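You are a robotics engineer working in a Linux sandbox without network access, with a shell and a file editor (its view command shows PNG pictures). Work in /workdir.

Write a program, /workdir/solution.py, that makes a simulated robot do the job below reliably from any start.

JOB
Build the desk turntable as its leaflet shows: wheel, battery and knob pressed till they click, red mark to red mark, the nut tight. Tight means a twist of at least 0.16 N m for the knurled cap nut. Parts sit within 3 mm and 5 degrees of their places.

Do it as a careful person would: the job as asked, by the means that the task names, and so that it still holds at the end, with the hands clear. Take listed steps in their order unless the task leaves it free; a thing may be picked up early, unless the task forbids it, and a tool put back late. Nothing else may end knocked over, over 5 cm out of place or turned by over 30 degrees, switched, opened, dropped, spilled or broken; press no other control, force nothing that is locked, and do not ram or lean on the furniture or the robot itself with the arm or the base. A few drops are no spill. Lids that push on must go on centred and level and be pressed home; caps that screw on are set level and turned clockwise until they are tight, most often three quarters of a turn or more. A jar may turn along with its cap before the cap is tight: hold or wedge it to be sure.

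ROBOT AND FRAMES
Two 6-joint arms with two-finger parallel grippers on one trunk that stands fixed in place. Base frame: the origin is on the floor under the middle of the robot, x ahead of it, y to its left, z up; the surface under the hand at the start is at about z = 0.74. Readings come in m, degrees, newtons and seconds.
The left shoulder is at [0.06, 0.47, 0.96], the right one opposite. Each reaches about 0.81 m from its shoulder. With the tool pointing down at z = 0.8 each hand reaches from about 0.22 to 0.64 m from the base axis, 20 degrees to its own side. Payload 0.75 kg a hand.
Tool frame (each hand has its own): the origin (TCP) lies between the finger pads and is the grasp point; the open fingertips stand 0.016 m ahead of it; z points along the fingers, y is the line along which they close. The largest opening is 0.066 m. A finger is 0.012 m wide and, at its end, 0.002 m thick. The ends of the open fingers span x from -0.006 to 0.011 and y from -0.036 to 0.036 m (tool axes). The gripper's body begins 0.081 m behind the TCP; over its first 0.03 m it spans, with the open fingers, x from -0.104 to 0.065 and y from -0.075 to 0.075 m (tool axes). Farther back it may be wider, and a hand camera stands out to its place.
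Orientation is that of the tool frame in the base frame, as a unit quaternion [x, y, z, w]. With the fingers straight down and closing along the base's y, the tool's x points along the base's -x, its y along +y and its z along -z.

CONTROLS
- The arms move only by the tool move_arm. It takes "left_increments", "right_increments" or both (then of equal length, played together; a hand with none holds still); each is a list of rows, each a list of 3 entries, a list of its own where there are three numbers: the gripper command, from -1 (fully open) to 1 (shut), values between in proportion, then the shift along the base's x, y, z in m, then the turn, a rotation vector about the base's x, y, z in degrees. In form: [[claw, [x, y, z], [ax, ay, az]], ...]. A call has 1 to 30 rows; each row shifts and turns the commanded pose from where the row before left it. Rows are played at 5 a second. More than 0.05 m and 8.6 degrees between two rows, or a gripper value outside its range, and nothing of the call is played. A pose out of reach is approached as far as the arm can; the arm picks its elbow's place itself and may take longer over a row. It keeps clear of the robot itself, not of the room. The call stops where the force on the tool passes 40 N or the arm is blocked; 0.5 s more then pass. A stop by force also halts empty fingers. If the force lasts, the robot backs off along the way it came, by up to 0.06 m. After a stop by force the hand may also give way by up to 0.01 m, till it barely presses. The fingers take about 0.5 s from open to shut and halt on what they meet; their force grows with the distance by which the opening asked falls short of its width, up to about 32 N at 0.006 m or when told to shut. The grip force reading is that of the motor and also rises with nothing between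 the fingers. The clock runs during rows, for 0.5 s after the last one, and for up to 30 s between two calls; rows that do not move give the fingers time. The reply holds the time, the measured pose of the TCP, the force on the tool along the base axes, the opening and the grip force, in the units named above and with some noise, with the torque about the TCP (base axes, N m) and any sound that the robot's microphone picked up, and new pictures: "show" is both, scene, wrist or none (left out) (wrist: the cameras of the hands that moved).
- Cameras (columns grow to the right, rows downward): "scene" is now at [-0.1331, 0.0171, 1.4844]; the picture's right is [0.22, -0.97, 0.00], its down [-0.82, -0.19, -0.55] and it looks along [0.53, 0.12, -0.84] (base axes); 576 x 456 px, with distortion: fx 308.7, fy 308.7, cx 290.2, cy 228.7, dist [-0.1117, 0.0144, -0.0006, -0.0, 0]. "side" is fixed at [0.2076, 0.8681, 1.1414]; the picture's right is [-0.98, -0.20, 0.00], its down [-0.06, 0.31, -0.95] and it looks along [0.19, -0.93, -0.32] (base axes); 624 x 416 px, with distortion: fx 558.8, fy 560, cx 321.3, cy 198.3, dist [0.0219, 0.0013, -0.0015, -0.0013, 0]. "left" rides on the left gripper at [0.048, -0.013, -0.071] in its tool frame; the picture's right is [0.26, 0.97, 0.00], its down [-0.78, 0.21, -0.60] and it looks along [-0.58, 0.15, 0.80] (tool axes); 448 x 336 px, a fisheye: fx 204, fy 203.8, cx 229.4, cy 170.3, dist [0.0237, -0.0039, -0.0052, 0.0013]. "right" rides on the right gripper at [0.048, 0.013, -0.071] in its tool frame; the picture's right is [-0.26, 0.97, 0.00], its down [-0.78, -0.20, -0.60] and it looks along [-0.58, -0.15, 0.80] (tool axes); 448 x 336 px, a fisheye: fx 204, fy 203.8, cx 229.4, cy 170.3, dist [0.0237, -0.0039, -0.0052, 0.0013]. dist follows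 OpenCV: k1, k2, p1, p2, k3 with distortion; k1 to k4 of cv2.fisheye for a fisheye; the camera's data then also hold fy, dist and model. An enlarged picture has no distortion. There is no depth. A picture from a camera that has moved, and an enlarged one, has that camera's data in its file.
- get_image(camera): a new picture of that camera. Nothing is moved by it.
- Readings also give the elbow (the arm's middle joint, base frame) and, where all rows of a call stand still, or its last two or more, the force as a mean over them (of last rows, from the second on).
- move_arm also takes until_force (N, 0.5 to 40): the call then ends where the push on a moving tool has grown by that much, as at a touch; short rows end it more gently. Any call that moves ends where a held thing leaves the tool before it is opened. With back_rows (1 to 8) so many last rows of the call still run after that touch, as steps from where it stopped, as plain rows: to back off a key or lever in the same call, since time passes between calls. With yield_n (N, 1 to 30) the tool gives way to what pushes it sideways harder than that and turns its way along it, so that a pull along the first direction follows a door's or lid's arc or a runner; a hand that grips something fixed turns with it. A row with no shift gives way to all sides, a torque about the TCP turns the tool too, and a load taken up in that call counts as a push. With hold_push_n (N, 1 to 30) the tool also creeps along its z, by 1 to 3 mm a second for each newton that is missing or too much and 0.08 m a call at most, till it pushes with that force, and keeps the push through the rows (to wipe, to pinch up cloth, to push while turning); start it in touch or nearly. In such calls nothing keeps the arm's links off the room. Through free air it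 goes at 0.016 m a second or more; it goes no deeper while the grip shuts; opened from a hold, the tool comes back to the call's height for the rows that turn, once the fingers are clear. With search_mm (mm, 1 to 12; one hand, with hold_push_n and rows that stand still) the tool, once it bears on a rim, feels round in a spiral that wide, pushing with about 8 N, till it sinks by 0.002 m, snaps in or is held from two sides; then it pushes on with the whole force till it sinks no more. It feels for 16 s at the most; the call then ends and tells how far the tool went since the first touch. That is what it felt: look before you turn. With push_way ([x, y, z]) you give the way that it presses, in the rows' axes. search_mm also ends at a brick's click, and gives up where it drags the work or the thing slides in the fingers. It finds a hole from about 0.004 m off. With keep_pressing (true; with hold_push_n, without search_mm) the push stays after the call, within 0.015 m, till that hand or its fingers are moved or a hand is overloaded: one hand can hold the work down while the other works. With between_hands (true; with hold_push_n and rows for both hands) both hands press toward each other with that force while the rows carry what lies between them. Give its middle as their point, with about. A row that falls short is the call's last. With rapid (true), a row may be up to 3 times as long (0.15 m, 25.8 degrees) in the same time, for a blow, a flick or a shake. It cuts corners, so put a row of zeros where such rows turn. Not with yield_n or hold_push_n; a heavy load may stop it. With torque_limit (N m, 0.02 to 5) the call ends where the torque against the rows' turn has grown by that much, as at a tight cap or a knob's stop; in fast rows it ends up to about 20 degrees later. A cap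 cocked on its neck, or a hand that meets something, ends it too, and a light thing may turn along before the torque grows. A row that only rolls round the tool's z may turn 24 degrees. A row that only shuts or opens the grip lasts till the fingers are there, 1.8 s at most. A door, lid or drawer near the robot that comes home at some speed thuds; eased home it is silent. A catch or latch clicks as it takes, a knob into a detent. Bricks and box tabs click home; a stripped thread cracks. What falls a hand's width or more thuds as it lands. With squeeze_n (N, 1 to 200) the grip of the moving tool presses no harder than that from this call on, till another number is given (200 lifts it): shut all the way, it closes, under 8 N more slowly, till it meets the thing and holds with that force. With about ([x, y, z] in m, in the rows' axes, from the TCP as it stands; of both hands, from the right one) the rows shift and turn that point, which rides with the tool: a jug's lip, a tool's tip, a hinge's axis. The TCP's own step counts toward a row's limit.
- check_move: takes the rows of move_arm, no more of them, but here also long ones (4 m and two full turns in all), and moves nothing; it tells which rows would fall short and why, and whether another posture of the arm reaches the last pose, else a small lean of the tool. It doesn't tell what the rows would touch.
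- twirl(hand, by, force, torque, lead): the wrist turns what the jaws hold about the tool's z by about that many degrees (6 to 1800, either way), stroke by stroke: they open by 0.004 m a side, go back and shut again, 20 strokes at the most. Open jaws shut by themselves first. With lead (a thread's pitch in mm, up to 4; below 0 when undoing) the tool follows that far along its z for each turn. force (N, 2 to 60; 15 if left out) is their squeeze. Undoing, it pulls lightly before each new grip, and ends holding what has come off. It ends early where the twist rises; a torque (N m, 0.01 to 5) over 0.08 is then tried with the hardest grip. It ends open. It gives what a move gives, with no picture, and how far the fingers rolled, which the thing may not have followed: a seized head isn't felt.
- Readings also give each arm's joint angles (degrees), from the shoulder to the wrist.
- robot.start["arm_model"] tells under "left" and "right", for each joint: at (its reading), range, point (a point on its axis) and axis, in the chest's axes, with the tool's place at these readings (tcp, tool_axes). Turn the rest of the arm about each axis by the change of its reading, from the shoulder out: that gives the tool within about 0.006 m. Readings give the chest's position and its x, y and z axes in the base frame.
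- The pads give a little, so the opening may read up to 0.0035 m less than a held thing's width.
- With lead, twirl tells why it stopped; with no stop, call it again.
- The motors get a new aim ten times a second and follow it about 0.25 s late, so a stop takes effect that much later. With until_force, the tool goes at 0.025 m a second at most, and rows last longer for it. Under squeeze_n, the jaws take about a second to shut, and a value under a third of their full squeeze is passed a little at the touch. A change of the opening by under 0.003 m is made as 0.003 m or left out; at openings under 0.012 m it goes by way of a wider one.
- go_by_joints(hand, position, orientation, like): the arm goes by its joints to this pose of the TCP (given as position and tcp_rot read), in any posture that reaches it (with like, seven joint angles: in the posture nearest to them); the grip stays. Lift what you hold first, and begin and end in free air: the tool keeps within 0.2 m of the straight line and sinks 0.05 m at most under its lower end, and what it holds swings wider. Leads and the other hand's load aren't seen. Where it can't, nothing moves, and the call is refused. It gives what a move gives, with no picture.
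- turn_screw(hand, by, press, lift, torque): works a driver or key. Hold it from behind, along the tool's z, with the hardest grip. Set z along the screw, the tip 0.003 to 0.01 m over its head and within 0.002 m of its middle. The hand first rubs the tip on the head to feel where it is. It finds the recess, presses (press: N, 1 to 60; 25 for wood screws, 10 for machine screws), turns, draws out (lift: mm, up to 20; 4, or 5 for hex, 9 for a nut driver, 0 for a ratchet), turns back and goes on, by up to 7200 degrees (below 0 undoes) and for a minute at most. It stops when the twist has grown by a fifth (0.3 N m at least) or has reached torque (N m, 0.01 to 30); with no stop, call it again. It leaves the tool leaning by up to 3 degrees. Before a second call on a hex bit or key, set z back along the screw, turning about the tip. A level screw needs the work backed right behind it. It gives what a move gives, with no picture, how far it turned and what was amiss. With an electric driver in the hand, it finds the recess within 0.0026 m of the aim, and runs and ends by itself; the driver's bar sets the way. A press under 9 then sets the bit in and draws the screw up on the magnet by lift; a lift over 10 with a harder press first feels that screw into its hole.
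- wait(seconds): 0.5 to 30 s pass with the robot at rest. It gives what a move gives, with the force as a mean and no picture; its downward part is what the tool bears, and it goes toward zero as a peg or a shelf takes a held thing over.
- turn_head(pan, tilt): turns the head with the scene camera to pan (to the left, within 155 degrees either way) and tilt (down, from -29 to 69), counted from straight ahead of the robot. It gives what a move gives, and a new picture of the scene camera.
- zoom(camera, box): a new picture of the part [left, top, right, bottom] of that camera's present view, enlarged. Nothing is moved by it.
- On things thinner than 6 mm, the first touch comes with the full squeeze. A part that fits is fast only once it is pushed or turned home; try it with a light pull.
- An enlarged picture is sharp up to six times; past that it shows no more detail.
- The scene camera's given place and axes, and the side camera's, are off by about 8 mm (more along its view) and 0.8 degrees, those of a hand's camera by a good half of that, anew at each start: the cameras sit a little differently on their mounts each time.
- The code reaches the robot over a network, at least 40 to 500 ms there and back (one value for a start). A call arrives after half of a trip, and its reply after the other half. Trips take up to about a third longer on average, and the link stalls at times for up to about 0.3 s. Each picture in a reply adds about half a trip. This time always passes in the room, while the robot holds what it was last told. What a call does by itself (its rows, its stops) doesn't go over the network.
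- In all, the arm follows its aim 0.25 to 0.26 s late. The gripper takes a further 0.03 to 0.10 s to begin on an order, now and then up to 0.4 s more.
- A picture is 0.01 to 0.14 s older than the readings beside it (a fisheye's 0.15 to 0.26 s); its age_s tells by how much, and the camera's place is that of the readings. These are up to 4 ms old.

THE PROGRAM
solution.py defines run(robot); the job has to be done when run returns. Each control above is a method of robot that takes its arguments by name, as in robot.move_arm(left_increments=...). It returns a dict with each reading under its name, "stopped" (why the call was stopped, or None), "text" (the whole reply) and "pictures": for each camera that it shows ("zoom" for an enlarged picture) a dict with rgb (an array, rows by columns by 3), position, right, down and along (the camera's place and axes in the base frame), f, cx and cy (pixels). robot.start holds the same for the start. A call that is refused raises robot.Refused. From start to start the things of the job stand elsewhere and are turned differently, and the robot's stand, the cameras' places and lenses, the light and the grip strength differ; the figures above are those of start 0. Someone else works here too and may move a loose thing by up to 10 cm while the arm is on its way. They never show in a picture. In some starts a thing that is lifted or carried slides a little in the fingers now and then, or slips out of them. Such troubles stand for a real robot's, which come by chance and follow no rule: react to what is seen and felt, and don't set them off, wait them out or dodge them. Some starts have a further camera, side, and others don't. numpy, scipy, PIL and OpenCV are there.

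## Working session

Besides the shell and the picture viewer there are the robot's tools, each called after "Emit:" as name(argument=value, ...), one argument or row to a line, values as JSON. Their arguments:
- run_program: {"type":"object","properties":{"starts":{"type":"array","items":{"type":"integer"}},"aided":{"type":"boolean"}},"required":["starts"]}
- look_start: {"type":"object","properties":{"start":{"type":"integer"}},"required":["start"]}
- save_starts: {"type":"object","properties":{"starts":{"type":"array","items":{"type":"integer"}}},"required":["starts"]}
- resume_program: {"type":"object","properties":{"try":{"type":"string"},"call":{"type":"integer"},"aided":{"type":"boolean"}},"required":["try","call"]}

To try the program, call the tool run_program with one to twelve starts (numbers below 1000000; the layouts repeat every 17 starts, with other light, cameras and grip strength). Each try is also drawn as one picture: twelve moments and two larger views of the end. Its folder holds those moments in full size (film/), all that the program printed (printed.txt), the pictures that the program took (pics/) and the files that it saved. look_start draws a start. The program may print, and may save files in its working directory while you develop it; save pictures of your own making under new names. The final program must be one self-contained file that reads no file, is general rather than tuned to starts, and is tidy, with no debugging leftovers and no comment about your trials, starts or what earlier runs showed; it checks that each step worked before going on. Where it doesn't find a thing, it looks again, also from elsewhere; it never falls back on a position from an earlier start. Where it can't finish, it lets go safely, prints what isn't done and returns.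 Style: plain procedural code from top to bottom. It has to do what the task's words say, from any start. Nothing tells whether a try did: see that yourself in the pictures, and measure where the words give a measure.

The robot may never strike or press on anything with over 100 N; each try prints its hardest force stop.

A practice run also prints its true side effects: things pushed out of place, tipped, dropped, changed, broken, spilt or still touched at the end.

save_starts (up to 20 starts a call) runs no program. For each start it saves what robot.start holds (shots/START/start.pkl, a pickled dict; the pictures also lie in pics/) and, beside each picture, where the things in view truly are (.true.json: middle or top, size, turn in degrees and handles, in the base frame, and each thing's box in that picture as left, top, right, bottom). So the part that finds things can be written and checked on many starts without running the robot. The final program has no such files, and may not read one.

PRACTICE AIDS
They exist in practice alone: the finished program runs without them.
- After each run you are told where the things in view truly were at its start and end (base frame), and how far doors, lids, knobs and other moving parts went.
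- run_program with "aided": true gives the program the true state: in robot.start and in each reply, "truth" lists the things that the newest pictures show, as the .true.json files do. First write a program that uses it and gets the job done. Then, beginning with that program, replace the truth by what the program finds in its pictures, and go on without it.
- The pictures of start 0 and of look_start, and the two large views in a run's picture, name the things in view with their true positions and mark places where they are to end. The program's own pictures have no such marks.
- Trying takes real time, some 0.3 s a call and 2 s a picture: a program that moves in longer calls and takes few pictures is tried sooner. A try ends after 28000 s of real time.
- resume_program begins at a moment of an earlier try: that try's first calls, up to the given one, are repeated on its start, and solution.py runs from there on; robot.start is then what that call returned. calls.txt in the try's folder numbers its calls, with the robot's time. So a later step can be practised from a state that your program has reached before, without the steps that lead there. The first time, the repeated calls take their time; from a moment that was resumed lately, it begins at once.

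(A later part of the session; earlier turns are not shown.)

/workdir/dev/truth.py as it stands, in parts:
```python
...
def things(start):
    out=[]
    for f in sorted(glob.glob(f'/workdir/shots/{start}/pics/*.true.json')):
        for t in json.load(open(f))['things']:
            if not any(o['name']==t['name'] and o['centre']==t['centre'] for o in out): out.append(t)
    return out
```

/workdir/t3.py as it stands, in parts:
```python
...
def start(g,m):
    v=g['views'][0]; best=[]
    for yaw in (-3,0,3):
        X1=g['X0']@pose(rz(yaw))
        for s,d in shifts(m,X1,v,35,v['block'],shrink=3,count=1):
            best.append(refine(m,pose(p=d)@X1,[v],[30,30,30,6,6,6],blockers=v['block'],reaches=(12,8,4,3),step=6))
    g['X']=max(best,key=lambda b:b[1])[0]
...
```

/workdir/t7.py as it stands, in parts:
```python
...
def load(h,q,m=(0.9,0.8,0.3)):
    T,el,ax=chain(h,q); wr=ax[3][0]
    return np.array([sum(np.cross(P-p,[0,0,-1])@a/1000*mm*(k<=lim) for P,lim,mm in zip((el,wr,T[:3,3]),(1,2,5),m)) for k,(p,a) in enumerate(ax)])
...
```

```bash
cd /workdir && cat src/5_finding.py src/7_calibrate.py && cat solution.py && cat t10.py dev/show.py dev/truth.py
```

```text
# ---------------------------------------------------------------- finding things

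CELL = 2.0
GROUND = np.dstack(np.meshgrid(np.arange(140, 800, CELL), np.arange(-520, 520, CELL), [TABLE], indexing='ij'))


def overview(robot):
    """The whole work place in one view, made of two enlarged pictures, with its colours against the mat."""
    view, other = [look(robot, 'scene', [400, y, TABLE], 245) for y in (215, -215)]
    height, width = view['image'].shape[:2]
    scale = view['f'] / other['f']
    corner = view['centre'] - scale * other['centre']
    image = cv2.warpAffine(other['image'], np.c_[scale * np.eye(2), corner], (int(corner[0] + scale * width), height),
                           flags=cv2.INTER_CUBIC, borderMode=cv2.BORDER_REPLICATE)
    seam = np.s_[:, width - 8:width - 3]
    image *= np.median((view['image'][seam] + 1) / (image[seam] + 1))
    image[:, :width - 3] = view['image'][:, :width - 3]
    view['image'] = image
    WORLD['mat'] = np.zeros(3)
    colours = tones(sample(view, project(view, GROUND[60:240, 130:390])))
    usual = np.median(colours, (0, 1))
    WORLD['mat'] = np.median(colours[norm(colours[..., :2] - usual[:2], axis=2) < 0.05], 0)
    return view


def tones(image):
    logs = np.log(np.maximum(image, 0) + 8)
    return np.stack([logs[..., 0] - logs[..., 1], logs[..., 2] - logs[..., 1], logs.mean(-1)], -1) - WORLD['mat']


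def likeness(kind, colours):
    tone, spread = TONES[kind]
    return np.exp(-(((colours - tone) / spread) ** 2).sum(-1) / 2).astype('f4')


def is_mat(colours):
    glare = np.clip(colours[..., 2], 0, 0.06)
    return (np.abs(colours[..., 0]) < 0.05) & (np.abs(colours[..., 1] + glare) < 0.05 + glare) & (colours[..., 2] > -0.6)


def silhouette(shape, X, view):
    """The pixels that the shape covers in the view."""
    mask = np.zeros(view['image'].shape[:2], 'u1')
    cv2.fillConvexPoly(mask, cv2.convexHull(project(view, apply(X, shape['edges'][:, 0])).round().astype('i4')), 1)
    return mask


def chart_table(view):
    """Maps the bare mat, the work area that it spans, and the leaflet that stands at its back."""
    pixels = project(view, GROUND)
    colours = tones(sample(view, pixels))
    bare = cv2.morphologyEx((is_mat(colours) & in_picture(view, pixels)).astype('u1'), cv2.MORPH_OPEN, np.ones((3, 3)))
    labels = cv2.connectedComponents(bare, connectivity=4)[1]
    middle = labels[60:240, 180:340]
    cells = np.argwhere(labels == np.bincount(middle[middle > 0]).argmax())
    area = cv2.fillConvexPoly(np.zeros_like(bare), cv2.convexHull(cells[:, ::-1].astype('i4')), 1)
    paper = (likeness('roller', colours) > 0.1) & (GROUND[..., 0] > 560) & (cv2.dilate(area, np.ones((121, 1))) > 0)
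    count, labels, stats, _ = cv2.connectedComponentsWithStats(paper.astype('u1'))
    cells = np.argwhere(np.isin(labels, [k for k in range(1, count) if stats[k, cv2.CC_STAT_WIDTH] * CELL > 120]))
    WORLD['leaflet'] = []
    if len(cells):
        corners = cv2.convexHull(cells[:, ::-1].astype('i4'))[:, 0]
        foot = GROUND[corners[:, 1], corners[:, 0]]
        WORLD['leaflet'] = solid(np.r_[foot, foot + [120, 0, 250]])['solids']
        cv2.fillConvexPoly(area, corners, 0)
    WORLD['area'] = area


def kind_of(name):
    return name.split()[0]


def middle_of(kind, X):
    return apply(X, MIDDLES[kind])


def resting(kind, rest, yaw, x, y, floor=TABLE):
    """The pose of a thing that lies in that way with its middle over x, y."""
    R = turn(2, yaw) @ rest @ shift(-MIDDLES[kind])
    return shift([x, y, floor - apply(R, SHAPES[kind]['edges'][:, 0])[:, 2].min()]) @ R


def floor_under(point):
    """The height of the table, the base's plate or the holder's at this point."""
    for kind, half, height in (('base', (125, 75), 14), ('holder', (30, 90), 12)):
        if kind in THINGS and (np.abs(apply(inv(THINGS[kind]), point)[:2]) < half).all():
            return TABLE + height
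    return TABLE


def shape_of(kind):
    if kind != 'base':
        return SHAPES[kind]
    return join(SHAPES['base'], *[moved(SHAPES[STEPS[step][0]], STEPS[step][1]) for step in WORLD['done']])


def recognise(kind, view, point, radius, blinds=(), freedom=(6, 6, 1, 1, 1, 10)):
    """The resting pose of the thing that best fits the view within radius of the point, and how well it fits."""
    shape, eye = shape_of(kind), view['camera'][:3, 3]
    span = SIZES[kind] * view['f'] / norm(point - eye)
    shrink = int(np.clip(span / 12, 1, 5))
    trials = []
    for rank, (rest, period) in enumerate(RESTS[kind]):
        found = []
        for yaw in np.arange(0, period or 1, 5 if SIZES[kind] > 60 else 15):
            floors = {TABLE} if SIZES[kind] > 90 else {TABLE, floor_under(point + unit(eye - point) * 10), floor_under(point)}
            for floor in floors:
                height = middle_of(kind, resting(kind, rest, yaw, 0, 0, floor))[2]
                x, y, _ = point + (eye - point) * (height - point[2]) / (eye - point)[2]
                found.append(slide(shape, resting(kind, rest, yaw, x, y, floor), view, radius, blinds, shrink))
        for _, X in sorted(found, key=lambda trial: -trial[0])[:4]:
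            X, quality = fit(shape, X, [view], freedom, blinds, (3 * shrink + 2, 2 * shrink + 1, 3), spacing=min(shrink + 1, 4))
            trials.append((quality - 0.03 * rank, X))
    quality, X = max(trials, key=lambda trial: trial[0])
    return X, quality


def colour_match(kind, X, view):
    """How well the thing's colour fills its place in the view and ends there, from 0 to 1."""
    inside = silhouette(SHAPES[kind], X, view)
    if not inside.any():
        return 0.0
    reach = 2 * int(np.sqrt(inside.sum()) / 12) + 5
    ring = cv2.dilate(inside, np.ones((reach, reach))) - cv2.dilate(inside, np.ones((3, 3)))
    within, around = [(likeness(kind, tones(view['image'][mask > 0])) > 0.15).mean() for mask in (inside, ring)]
    return min(within / (0.2 if kind in ('motor', 'base') else 0.55), 1) * (1 - around)


def candidates(kind, view, count):
    """The places in the work area, not taken by other things, that have most of the thing's colour."""
    plates = ('base', 'holder') if kind not in ('holder', 'nut') else ()
    taken = [moved(SHAPES[kind_of(name)], X) for name, X in THINGS.items() if name not in plates]
    taken += [moved(SHAPES[STEPS[step][0]], THINGS['base'] @ STEPS[step][1]) for step in WORLD['done'] if 'base' in THINGS]
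    free = np.ones(view['image'].shape[:2], 'u1')
    for shape in taken:
        free &= 1 - silhouette(shape, np.eye(4), view)
    height = np.clip(MIDDLES[kind][2], 12, 14 if SIZES[kind] > 60 else 35)
    pixels = project(view, GROUND + height * UP)
    free = cv2.remap(cv2.erode(free, np.ones((5, 5))), *pixels.astype('f4').transpose(2, 0, 1), cv2.INTER_NEAREST)
    score = likeness(kind, tones(sample(view, pixels))) * free * WORLD['area']
    score = cv2.GaussianBlur(score, (0, 0), SIZES[kind] / CELL / 3)
    peaks = np.argwhere((score >= cv2.dilate(score, np.ones((9, 9)))) & (score > 0.04))
    peaks = peaks[np.argsort(-score[tuple(peaks.T)])[:count]]
    return [GROUND[i, j] + height * UP for i, j in peaks]


def read_label(X, view):
    """Turns the battery's pose so that its red mark is where the view shows it, or else out of sight.
    Also tells whether the view has shown the mark."""
    spots = np.array([[[x, y, 30] for x in (-5, 0, 5) for y in (17, 19, 21)]])
    trials = []
    for k, flip in enumerate((np.eye(4), turn(2, 180), turn(1, 180), turn(0, 180))):
        Y = X @ shift(MIDDLES['battery']) @ flip @ shift(-MIDDLES['battery'])
        points = apply(Y, spots)
        facing = unit(view['camera'][:3, 3] - points[0, 4]) @ Y[:3, 2]
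        rgb = sample(view, project(view, points))[0]
        red = np.mean(rgb[:, 0] > 1.15 * rgb[:, 1:].max(1) + 5)
        trials.append((1 + red if red > 0.3 and facing > 0 else -max(facing - 0.15, 0) - 0.01 * k, Y))
    score, X = max(trials, key=lambda trial: trial[0])
    return X, score > 1


def search(robot, name, view):
    """Looks for a thing all over the work area, and closely at the likeliest places."""
    kind = kind_of(name)
    trials = []
    for point in candidates(kind, view, 2 if SIZES[kind] > 40 else 4):
        X, quality = recognise(kind, view, point, 0.6 * SIZES[kind])
        trials.append((quality * colour_match(kind, X, view), X))
    for score, X in sorted(trials, key=lambda trial: -trial[0]):
        if score > 0.25:
            close = look(robot, 'scene', middle_of(kind, X), max(SIZES[kind], 100))
            X, quality = recognise(kind, close, middle_of(kind, X), 8, obstacles(but='base' if kind == 'base' else None))
            if quality * colour_match(kind, X, close) > 0.35:
                THINGS[name] = read_label(X, close)[0] if kind == 'battery' else X
                return


def obstacles(but=None):
    """The solids of all things but the one named."""
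    return [body for name, X in THINGS.items() if name != but for body in moved(shape_of(kind_of(name)), X)['solids']]


def still_there(name, view):
    kind, X = kind_of(name), THINGS[name]
    Y, quality = fit(shape_of(kind), X, [view], (4, 4, 0.5, 0.5, 0.5, 3), obstacles(but=name), (5, 3), spacing=3)
    moved_by = norm(apply(Y, SHAPES[kind]['edges'][:, 0]) - apply(X, SHAPES[kind]['edges'][:, 0]), axis=1).max()
    return quality > 0.55 and moved_by < 5 and colour_match(kind, Y, view) > 0.4


def survey(robot):
    """Parks the arms and brings the places of the things up to date."""
    for hand in SIDE:
        park(robot, hand)
    view = overview(robot)
    chart_table(view)
    for name in [name for name in THINGS if not still_there(name, view)]:
        del THINGS[name]
    for name in NAMES:
        if name not in THINGS and name not in WORLD['done'].values():
            search(robot, name, view)


# ---------------------------------------------------------------- calibration

def pointing(azimuth, tilt=0):
    """The tool pointing down, leaning out by tilt toward the azimuth, its camera looking that way."""
    return turn(2, azimuth) @ turn(1, 180 - tilt)


def viewpoint(hand, point, swing, tilt, distance):
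    """The tool pose whose camera looks at the point from that far."""
    T = pointing(heading(point - shoulder(hand)) + swing, tilt)
    return shift(point - apply(T @ ARMS[hand]['eye'], [0, 0, distance])) @ T


def find_fingers(robot, hand):
    """Finds where the hand's camera truly sits from the fingers' outlines at three openings."""
    arm = ARMS[hand]
    views = []
    for opening in (34, 50, WIDEST):
        set_jaws(robot, hand, opening, 4)
        view = zoom(robot, hand, (112, 84, 336, 252))
        view.update(camera=arm['eye'], blinds=[], shape=fingers_shape(arm['opening']))
        view['shape']['solids'] = []
        views.append(view)
    trials = []
    for depth in (-10, -5, 0, 5, 10):
        X = slide(views[-1]['shape'], shift(arm['eye'][:3, 2] * depth), views[-1], 14, shrink=3, level=False)[1]
        X = fit(views[-1]['shape'], X, views[-1:], [5, 5, 5, 0.2, 0.2, 0.2], reaches=(16, 10, 6, 4))[0]
        trials.append(fit(views[-1]['shape'], X, views, [4, 4, 4, 0.4, 0.4, 0.4], reaches=(6, 4, 3), expected=np.eye(4)))
    X, quality = max(trials, key=lambda trial: trial[1])
    eye = inv(X) @ arm['eye']
    arm['eye fix'], arm['eye'] = arm['eye fix'] @ inv(arm['eye']) @ eye, eye
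    return quality


def solve_zeros(sightings, base):
    """Finds the joints' zero errors and the base's pose from sightings of the base. Returns the worst misfit too."""
    def misfits(x):
        zeros, X = {'left': x[:6], 'right': x[6:12]}, on_table(*x[12:15]) @ shift(UP * x[15])
        errors = [offset(forward(hand, q + zeros[hand]) @ FLANGE, X @ tool) for hand, q, tool in sightings]
        priors = np.r_[x[:12] / np.tile([1, 1, 1, 4, 4, 4], 2), (x[12:14] - base[:2, 3]) / 12, x[15] / 2]
        return np.r_[np.ravel(np.array(errors) * [1, 1, 1, 4, 4, 4]), priors]

    result = least_squares(misfits, np.r_[np.zeros(12), base[:2, 3], heading(base[:, 0]), 0])
    ARMS['left']['zero'], ARMS['right']['zero'] = result.x[:6], result.x[6:12]
    return on_table(*result.x[12:15]) @ shift(UP * result.x[15]), np.abs(result.fun[:6 * len(sightings)]).max()


def sight_base(view, X, radius, blinds=()):
    """The base's pose in a hand's view, sought within radius of X, and how well it fits."""
    shape, freedom = shape_of('base'), (30, 30, 30, 5, 5, 5)
    trials = []
    for yaw in (0, -5, 5):
        start = slide(shape, X @ turn(2, yaw), view, radius, blinds, 4, level=False)[1]
        trials.append(fit(shape, start, [view], freedom, blinds, (16, 8, 4, 3, 3)))
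        if trials[-1][1] > 0.7:
            break
    return max(trials, key=lambda trial: trial[1])


def calibrate(robot):
    """Calibrates the fingers, the joints and the head camera by views of the base. Tells whether they agree."""
    seen, sightings = THINGS['base'], []
    for hand in SIDE:
        for k, (swing, tilt, distance) in enumerate([(0, 10, 350), (-35, 15, 290), (0, 25, 360), (35, 15, 290)]):
            centre = apply(THINGS['base'], 14 * UP)
            travel(robot, hand, viewpoint(hand, centre, swing, tilt, distance))
            if k == 0 and find_fingers(robot, hand) < 0.7:
                return False
            view = look(robot, hand, centre, 170)
            X, quality = sight_base(view, THINGS['base'], 50)
            if quality < 0.55:
                return False
            sightings.append((hand, ARMS[hand]['joints'], inv(X) @ view['tool']))
            THINGS['base'], misfit = solve_zeros(sightings, seen)
        park(robot, hand)
    view = look(robot, 'scene', apply(seen, 14 * UP), 130)
    X, quality = fit(SHAPES['base'], seen, [view], (10, 10, 10, 0.6, 0.6, 0.6), reaches=(8, 4, 3, 3))
    if quality < 0.55 or misfit > 4:
        return False
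    WORLD['head fix'] = inv(view['given']) @ THINGS['base'] @ inv(X) @ view['camera']
    return True


import sys,pickle; sys.path.insert(0,'/workdir/dev')
from main import *
def run(robot):
    for hand in SIDE:
        ARMS[hand]=dict(zero=np.zeros(6),trim=np.zeros(6),claw=-1,lens=robot.start['pictures'][hand])
    note(robot.start)
    for hand,arm in ARMS.items():
        arm['command']=arm['read']; arm['eye']=inv(arm['read']@FLANGE)@camera_pose(arm['lens']); arm['eye fix']=np.eye(4)
    for hand in SIDE: jump(robot,hand,PARKED)
    r=robot.turn_head(pan=0,tilt=50); WORLD['lens']=r['pictures']['scene']; WORLD['head fix']=np.eye(4)
    out=dict(lens=WORLD['lens'],truth=r['truth'],wide=[look(robot,'scene',[450,y,750],215) for y in (210,-210)],
       near=[look(robot,'scene',[x,y,750],100) for x in (330,560) for y in (280,0,-280)])
    b=[t for t in r['truth'] if 'base' in t['name']][0]; c=np.array(b['centre'])*1000-[0,0,26]
    for hand,arm in ARMS.items():
        out[hand]=[]
        for k,(swing,tilt,side,d) in enumerate([(0,10,0,330),(-35,20,15,270),(0,30,0,330),(35,20,-15,270)]):
            T=viewpoint(hand,c,swing,tilt,d); 
            glide(robot,hand,T,pace=40,still=3)
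            print(hand,k,joints_for(hand,T).round(0),T[:3,3].round(0),offset(tool_pose(hand),T).round(1))
            if k==0: q=find_fingers(robot,hand); print('fingers',round(q,2),offset(arm['eye fix'],np.eye(4)).round(1))
            v=look(robot,hand,c,150); v['joints']=arm['joints']; out[hand].append(v)
        out[hand+' arm']=dict(arm)
        jump(robot,hand,PARKED)
    pickle.dump(out,open('data.pkl','wb'))
import sys,time; sys.path.insert(0,'/workdir/dev')
from show import *; from truth import things
ims=[]
for s in (18,20,22,30):
    d=pickle.load(open(f'/workdir/runs/009_start{s}/data.pkl','rb')); W=M.WORLD; W.clear(); W['done']={}; M.THINGS.clear()
    it=iter(d['wide'])
    def look(r,c,p,rad):
        if rad>200: return next(it)
        vs=[v for v in d['near'] if M.in_picture(v,M.project(v,p),40) and rad<=100]
        return vs[0] if vs else V[0]
    V=[]; M.look=look; M.park=lambda *a:0; ov=M.__dict__.setdefault('ov',M.overview); M.overview=lambda r:(V.append(ov(r)),V[0])[1]
    t=time.time(); M.survey(None); im=img(V[0]); print(s,round(time.time()-t,1),'missing',[n for n in M.NAMES if n not in M.THINGS],'not still',[n for n in M.THINGS if not M.still_there(n,V[0])])
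    for n,X in M.THINGS.items(): draw(im,M.SHAPES[M.kind_of(n)],X,V[0],M.obstacles(n))
    ims.append(im)
    # calibration offline
    seen=M.THINGS['base']; S=[]
    for h in M.SIDE: M.ARMS[h]=d[h+' arm']; M.ARMS[h]['zero']=np.zeros(6)
    B=seen
    for h in M.SIDE:
        for v in d[h]:
            M.ARMS[h]['joints']=v['joints']; D=M.reading_error(h); v['camera']=D@v['camera']; v['tool']=D@v['tool']; v['blinds']=M.moved(M.fingers_shape(66),v['tool'])['solids']
            t=time.time(); X,q=M.sight_base(v,B,50); S.append((h,v['joints'],M.inv(X)@v['tool'])); e=M.offset(X,B); B,mis=M.solve_zeros(S,seen); print(f'   q{q:.2f} |{np.linalg.norm(e[:3]):.1f}mm {np.linalg.norm(e[3:]):.1f}deg| mis{mis:.1f}',end='')
        print('\n  ',M.ARMS[h]['zero'])
    print('  base',B[:3,3],M.heading(B[:,0]),[ (t['centre'],t['yaw']) for t in d['truth'] if 'base' in t['name']])
sheet(ims,2,0.95)
import sys; sys.path.insert(0,'/workdir'); sys.path.insert(0,'/workdir/dev')
from montage import montage
from PIL import Image
import numpy as np, cv2, pickle
import main as M
np.set_printoptions(precision=2,suppress=True,linewidth=200)
def img(v,scale=1):
    im=np.clip(v['image'],0,255).astype('u1')
    return im if scale==1 else cv2.resize(im,None,fx=scale,fy=scale,interpolation=cv2.INTER_CUBIC)
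def draw(im,shape,X,v,blinds=(),scale=1,col=(255,0,255)):
    P,uv,n=M.outline(v.get('shape',shape),X,v,blinds,3)
    for u in (uv+0.5)*scale-0.5: cv2.circle(im,(int(u[0]*16),int(u[1]*16)),8,col,-1,cv2.LINE_AA,4)
    return im
def sheet(ims,cols,scale=1,out='/workdir/v/a.png'): montage([Image.fromarray(i) for i in ims],out,cols,scale)
import json,glob,numpy as np
def things(start):
    out=[]
    for f in sorted(glob.glob(f'/workdir/shots/{start}/pics/*.true.json')):
        for t in json.load(open(f))['things']:
            if not any(o['name']==t['name'] and o['centre']==t['centre'] for o in out): out.append(t)
    return out
```

View /workdir/v/a.png

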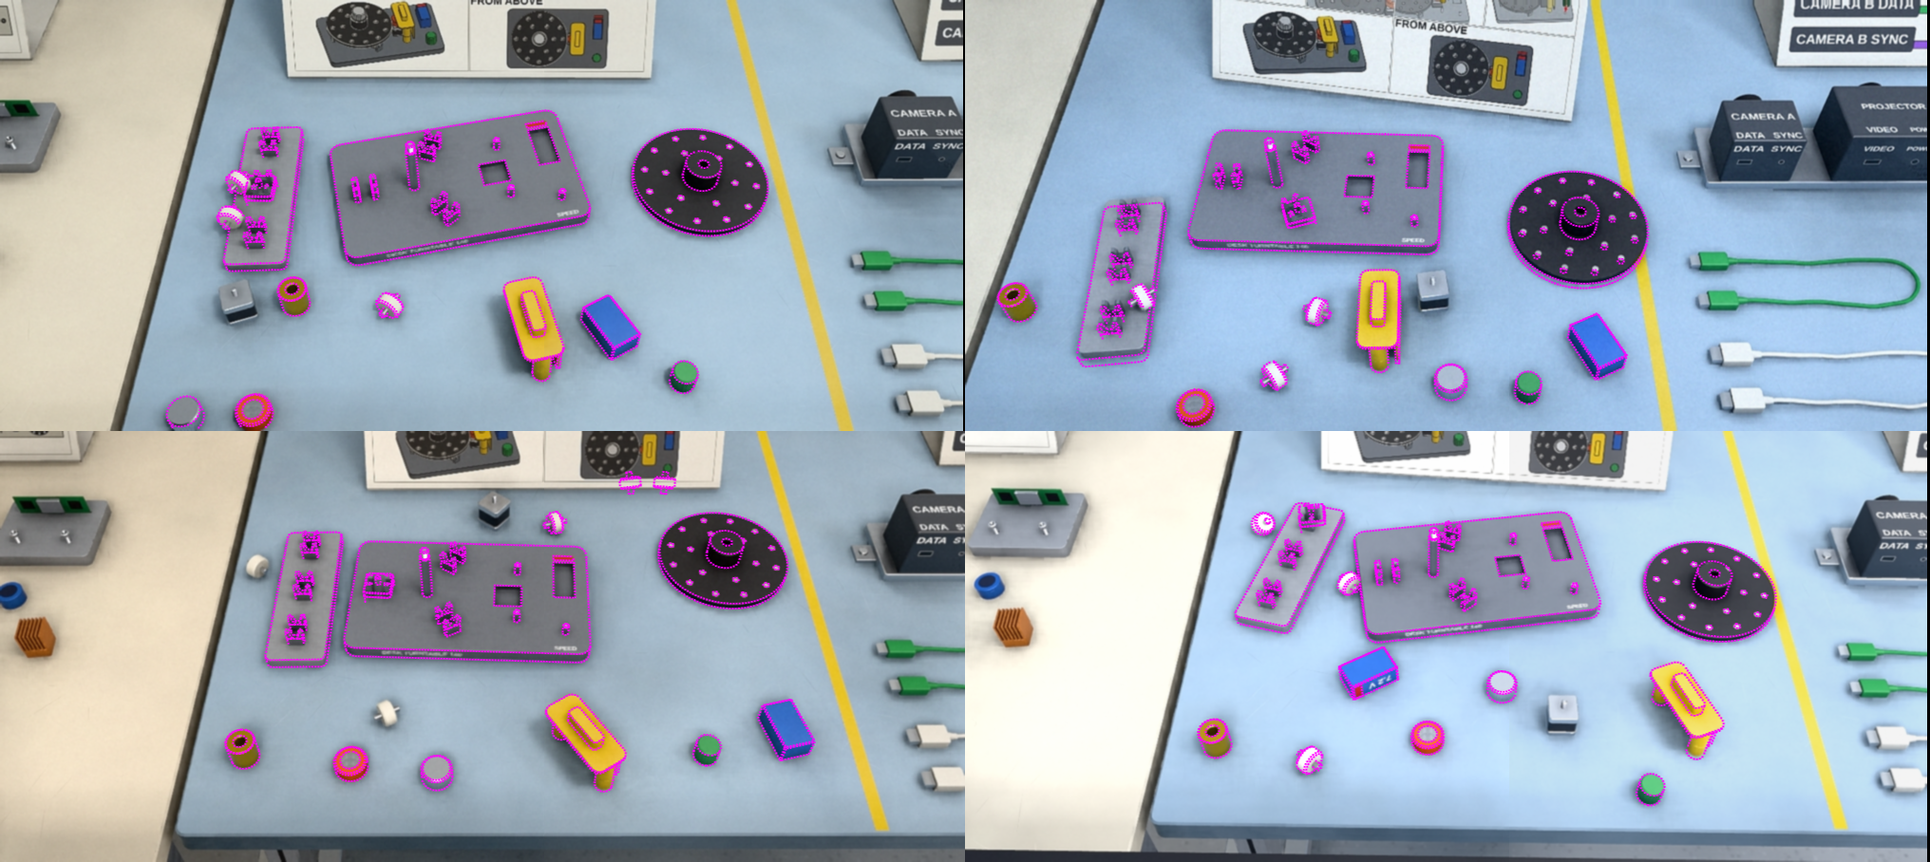

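```bash
cd /workdir && ls runs/009_start18 runs/009_start18/* | head -40; cat runs/009_start18/calls.txt | head; python3 -c "
import sys; sys.path.insert(0,'dev')
from truth import things
for t in things(0): print(t)
"; ls v pics; cat montage.py
```

```text
runs/009_start18/calls.txt
runs/009_start18/data.pkl
runs/009_start18/film.png
runs/009_start18/printed.txt
runs/009_start18/solution.py

runs/009_start18:
calls.txt
data.pkl
film
film.png
pics
printed.txt
solution.py

runs/009_start18/film:
00_0s.png
01_5s.png
02_5s.png
03_11s.png
04_18s.png
05_24s.png
06_24s.png
07_30s.png
08_35s.png
09_41s.png
10_41s.png
11_46s.png

runs/009_start18/pics:
000_left.json
000_left.png
000_right.json
000_right.png
000_scene.json
000_scene.png
000_side.json
000_side.png
003_scene.json
003_scene.png
1 1.6 s go_by_joints
2 3.6 s go_by_joints
3 4.9 s turn_head
4 5.1 s zoom
5 5.2 s zoom
6 5.4 s zoom
7 5.6 s zoom
8 5.7 s zoom
9 5.9 s zoom
10 6.1 s zoom
{'name': 'turntable base', 'centre': [0.54, 0.07, 0.781], 'size': [0.25, 0.15, 0.081], 'yaw': -92.0, 'tilt': 0, 'foot_top_z': [0.74, 0.821], 'box': [113, 106, 216, 189]}
{'name': 'roller', 'centre': [0.498, 0.353, 0.752], 'size': [0.026, 0.024, 0.024], 'yaw': -3.0, 'tilt': 0, 'foot_top_z': [0.74, 0.764], 'box': [270, 162, 279, 172]}
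{'name': 'roller', 'centre': [0.425, 0.349, 0.752], 'size': [0.026, 0.024, 0.024], 'yaw': 26.0, 'tilt': 0, 'foot_top_z': [0.74, 0.764], 'box': [280, 135, 290, 146]}
{'name': 'roller', 'centre': [0.439, 0.22, 0.753], 'size': [0.026, 0.024, 0.024], 'yaw': 10.0, 'tilt': 90, 'foot_top_z': [0.74, 0.766], 'box': [224, 125, 236, 136]}
{'name': 'brass bearing', 'centre': [0.367, 0.147, 0.754], 'size': [0.026, 0.026, 0.027], 'yaw': -140.0, 'tilt': 0, 'foot_top_z': [0.74, 0.767], 'box': [198, 83, 213, 99]}
{'name': 'stepper motor', 'centre': [0.395, 0.082, 0.76], 'size': [0.028, 0.028, 0.04], 'yaw': -71.0, 'tilt': 0, 'foot_top_z': [0.74, 0.78], 'box': [162, 89, 181, 106]}
{'name': 'dotted platter', 'centre': [0.503, -0.162, 0.755], 'size': [0.14, 0.14, 0.03], 'yaw': -92.0, 'tilt': 0, 'foot_top_z': [0.74, 0.77], 'box': [56, 88, 103, 125]}
{'name': 'wheel guard', 'centre': [0.373, -0.143, 0.768], 'size': [0.036, 0.082, 0.056], 'yaw': -143.0, 'tilt': 0, 'foot_top_z': [0.74, 0.796], 'box': [58, 53, 100, 91]}
{'name': 'drive wheel', 'centre': [0.315, -0.06, 0.747], 'size': [0.03, 0.03, 0.014], 'yaw': 167.0, 'tilt': 0, 'foot_top_z': [0.74, 0.754], 'box': [107, 39, 126, 58]}
{'name': 'knurled cap nut', 'centre': [0.288, -0.01, 0.748], 'size': [0.028, 0.028, 0.016], 'yaw': 14.0, 'tilt': 0, 'foot_top_z': [0.74, 0.756], 'box': [131, 30, 150, 47]}
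{'name': 'battery pack', 'centre': [0.385, 0.009, 0.751], 'size': [0.022, 0.05, 0.03], 'yaw': -29.0, 'tilt': 90, 'foot_top_z': [0.74, 0.762], 'box': [124, 69, 157, 100]}
{'name': 'speed knob', 'centre': [0.303, 0.171, 0.75], 'size': [0.022, 0.022, 0.02], 'yaw': 161.0, 'tilt': 0, 'foot_top_z': [0.74, 0.76], 'box': [220, 58, 232, 70]}
{'name': 'white plug', 'centre': [0.346, -0.329, 0.746], 'size': [0.02, 0.012, 0.046], 'yaw': 0.0, 'tilt': 90, 'foot_top_z': [0.74, 0.752], 'box': [24, 47, 42, 67]}
{'name': 'white plug', 'centre': [0.3, -0.329, 0.746], 'size': [0.02, 0.012, 0.046], 'yaw': 0.0, 'tilt': 90, 'foot_top_z': [0.74, 0.752], 'box': [24, 28, 45, 51]}
{'name': 'green plug', 'centre': [0.405, -0.329, 0.745], 'size': [0.017, 0.011, 0.046], 'yaw': 0.0, 'tilt': 90, 'foot_top_z': [0.74, 0.751], 'box': [25, 70, 41, 86]}
{'name': 'green plug', 'centre': [0.451, -0.329, 0.745], 'size': [0.017, 0.011, 0.046], 'yaw': 0.0, 'tilt': 90, 'foot_top_z': [0.74, 0.751], 'box': [27, 88, 41, 102]}
pics:

v:
a.png
b.png
import sys, numpy as np
from PIL import Image
def montage(files, out, cols=3, scale=1):
    ims=[Image.open(f).convert('RGB') if isinstance(f,str) else f for f in files]
    w=max(i.width for i in ims); h=max(i.height for i in ims)
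    rows=(len(ims)+cols-1)//cols
    M=Image.new('RGB',(w*cols,h*rows))
    for k,i in enumerate(ims): M.paste(i,((k%cols)*w,(k//cols)*h))
    if scale!=1: M=M.resize((int(M.width*scale),int(M.height*scale)),Image.LANCZOS)
    M.save(out)
if __name__=='__main__':
    montage(sys.argv[4:],sys.argv[1],int(sys.argv[2]),float(sys.argv[3]))
```

```bash
cd /workdir && df -h . | tail -1; python3 - <<'E'
import pickle,numpy as np
d=pickle.load(open('shots/0/start.pkl','rb'))
print(d.keys())
print([ (j['range']) for j in d['arm_model']['left']['joints']] if 'joints' in d['arm_model']['left'] else d['arm_model']['left'])
E
ls runs/009_start18/pics | head -30; cat runs/009_start18/pics/004_*.json | head -50; cat runs/008_start3/solution.py; cat runs/008_start3/printed.txt | tail -30
```

```text
/dev/vda        252G  2.0G   80G   3% /
dict_keys(['stopped', 'text', 'time_s', 'left_position', 'left_tcp_rot', 'left_wrist_force', 'left_wrist_torque', 'left_gripper_width', 'left_grasp_force', 'left_joint angles', 'left_elbow', 'right_position', 'right_tcp_rot', 'right_wrist_force', 'right_wrist_torque', 'right_gripper_width', 'right_grasp_force', 'right_joint angles', 'right_elbow', 'chest position', 'chest axes', 'head pan, tilt', 'pictures', 'arm_model'])
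{'at': [50.22, 7.83, 0.0, 74.04, 0.1, 98.85, 50.12], 'range': [[-175.0, 175.0], [-104.0, 70.0], [0.0, 0.0], [2.0, 178.0], [-175.0, 175.0], [-105.0, 126.0], [-175.0, 175.0]], 'point': [[0.06, 0.47, -0.048], [0.06, 0.47, 0.0], [0.06, 0.47, 0.0], [0.1239, 0.3933, 0.2891], [0.2506, 0.2411, 0.3174], [0.3139, 0.165, 0.3315], [0.313, 0.1659, 0.2268]], 'axis': [[0.0, 0.0, -1.0], [0.7685, 0.6399, 0.0], [0.0, 0.0, 0.0], [0.7685, 0.6399, 0.0], [-0.6335, 0.7607, -0.1415], [0.7686, 0.6397, -0.0017], [0.0093, -0.0084, 0.9999]], 'slides': [False, False, False, False, False, False, False], 'tcp': [0.3122, 0.1667, 0.1318], 'tool_axes': [[-1.0, 0.0011, 0.0085], [0.0011, 1.0, 0.0084], [-0.0085, 0.0084, -0.9999]]}
000_left.json
000_left.png
000_right.json
000_right.png
000_scene.json
000_scene.png
000_side.json
000_side.png
003_scene.json
003_scene.png
004_zoom.json
004_zoom.png
005_zoom.json
005_zoom.png
006_zoom.json
006_zoom.png
007_zoom.json
007_zoom.png
008_zoom.json
008_zoom.png
009_zoom.json
009_zoom.png
010_zoom.json
010_zoom.png
011_zoom.json
011_zoom.png
015_zoom.json
015_zoom.png
017_zoom.json
017_zoom.png
{"position": [-0.1232, -0.0001, 1.4942], "right": [-0.0009, -1.0, 0.0], "down": [-0.7656, 0.0007, -0.6433], "along": [0.6433, -0.0006, -0.7656], "f": 971.9, "cx": 509.5, "cy": 186.1, "age_s": 0.048}import sys; sys.path.insert(0,'/workdir/dev')
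from x1 import *
def run(robot):
    x=X(robot); D=[]
    def sync(h,p,R):
        r=x.call('go_by_joints',hand=h,position=(np.array(p)/1000).tolist(),orientation=Rot.from_matrix(R).as_quat().tolist())
        x.cmd[h]=pose(R,p); print(h,'sync',np.round(ik(h,x.cmd[h])-ik(h,read_pose(r,h)),2),r['time_s'])
    def both(Q,still=3,n=None):
        rows={}; T={h:fk(h,Q[h]) for h in Q}
        d={h:(T[h][:3,3]-x.cmd[h][:3,3],Rot.from_matrix(T[h][:3,:3]@x.cmd[h][:3,:3].T).as_rotvec(degrees=True)) for h in Q}
        n=n or int(max(max(np.linalg.norm(a)/35,np.linalg.norm(b)/7,1) for a,b in d.values())+1)
        for h in Q:
            rows[h+'_increments']=[[x.g[h],(d[h][0]/n/1000).tolist(),(d[h][1]/n).tolist()]]*n+[[x.g[h],[0,0,0],[0,0,0]]]*still; x.cmd[h]=T[h]
        return x.call('move_arm',**rows)
    for h in SIDE: sync(h,[330,SIDE[h]*250,1000],down(-SIDE[h]*30))
    rng=np.random.default_rng(1)
    for k in range(14):
        while True:
            p=np.array([rng.uniform(270,560),rng.uniform(130,380),rng.uniform(880,930)]); az=np.degrees(np.arctan2(p[1]-470,p[0]-60))
            R=down(az+rng.uniform(-20,20),rng.choice([0,0,15,30]))@rz(rng.uniform(-70,70)); q=ik('left',pose(R,p))
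            if q is not None and q[2]>40: break
        Q={h:q for h in SIDE}
        for s in (1,-1):
            x.tag='pre'; both({h:q-s*np.array([1.5,4,3,3,3,3])*[1,1,-1,1,1,1] for h in SIDE},still=1)
            x.tag=('edge',k,s); both(Q,n=3,still=2)
            x.tag=('late',k,s); both(Q,n=1,still=4)
    # small reversal steps at a stretched posture
    q=ik('left',pose(down(-50),[400,130,900])); q[5]=0
    both({h:q for h in SIDE})
    for k,a in enumerate([1,1,1,1,-1,-1,-1,-1,-1,-1,-1,-1,-1,-1,1,1,1,1,1,1,1,1,1,1]):
        q=q+a*np.array([0.08,0.5,-0.25,0.15,0.15,0.15]); x.tag=('step',k); both({h:q for h in SIDE},n=1,still=1)
    x.tag='push'
    b=x.truth['turntable base'][0]
    if abs(b['centre'][1]-0.1)<0.04 and b['centre'][0]<0.5:
        x.g['left']=1; y=b['centre'][1]*1000+30
        x.go('left',[395,y,860],down(0),still=2)
        x.go('left',[395,y,764],down(0),still=2,step=20)
        for X_ in (420,450,480,505): x.go('left',[X_,y,764],down(0),still=2,step=8)
        x.go('left',[480,y,764],down(0)); x.go('left',[400,y,950],down(0))
    save()
left sync [-0.17 -1.83  0.13  0.02 -0.19 -0.38] 1.4
right sync [-0.04 -2.05  0.36 -0.07 -0.42 -0.34] 3.4
left [395. 146. 860.] err [ -2.9   1.5 -13.5] [ 1.5  1.4 -0.3] F [4.7, -5.2, -0.3] q [44.2, 30.9, 0.0, 87.1, -0.1, 64.1, 43.8] None 196.2
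left [395. 146. 764.] err [-0.7 -0.3  0.7] [ 0.3  0.2 -0.3] F [1.9, -1.6, 3.6] q [44.2, 39.2, 0.0, 90.3, -0.1, 50.9, 43.9] None 198.4
left [420. 146. 764.] err [-7.   2.6 -4.9] [ 0.9  0.9 -0.2] F [-10.0, 7.1, 2.9] q [42.3, 42.0, 0.0, 85.9, -0.1, 53.4, 42.1] None 200.4
left [450. 146. 764.] err [-9.7  0.2 -5.2] [ 0.8  1.1 -0.5] F [-13.5, 5.9, 4.6] q [40.4, 45.6, 0.0, 78.5, 0.1, 57.2, 39.8] None 202.4
left [480. 146. 764.] err [-9.7 -0.4 -5. ] [ 0.8  1.1 -0.5] F [-14.4, 7.1, 4.3] q [38.3, 49.8, 0.0, 70.0, 0.1, 61.5, 37.7] None 204.4
left [505. 146. 764.] err [-10.7  -3.   -4.8] [ 0.6  1.1 -0.8] F [-16.3, 8.3, 5.3] q [36.9, 54.0, 0.0, 61.6, 0.3, 65.8, 36.0] None 206.4
left [480. 146. 764.] err [ 3.1  3.3 -8.6] [0.6 0.3 0. ] F [13.3, -7.6, 1.5] q [37.2, 51.2, 0.0, 67.9, -0.2, 61.5, 37.4] None 207.4
left [400. 146. 950.] err [  1.    1.3 -20.4] [ 1.8  1.4 -0.2] F [4.3, -4.6, -0.9] q [43.5, 26.4, 0.0, 77.8, -0.3, 78.2, 43.3] None 209.5
```

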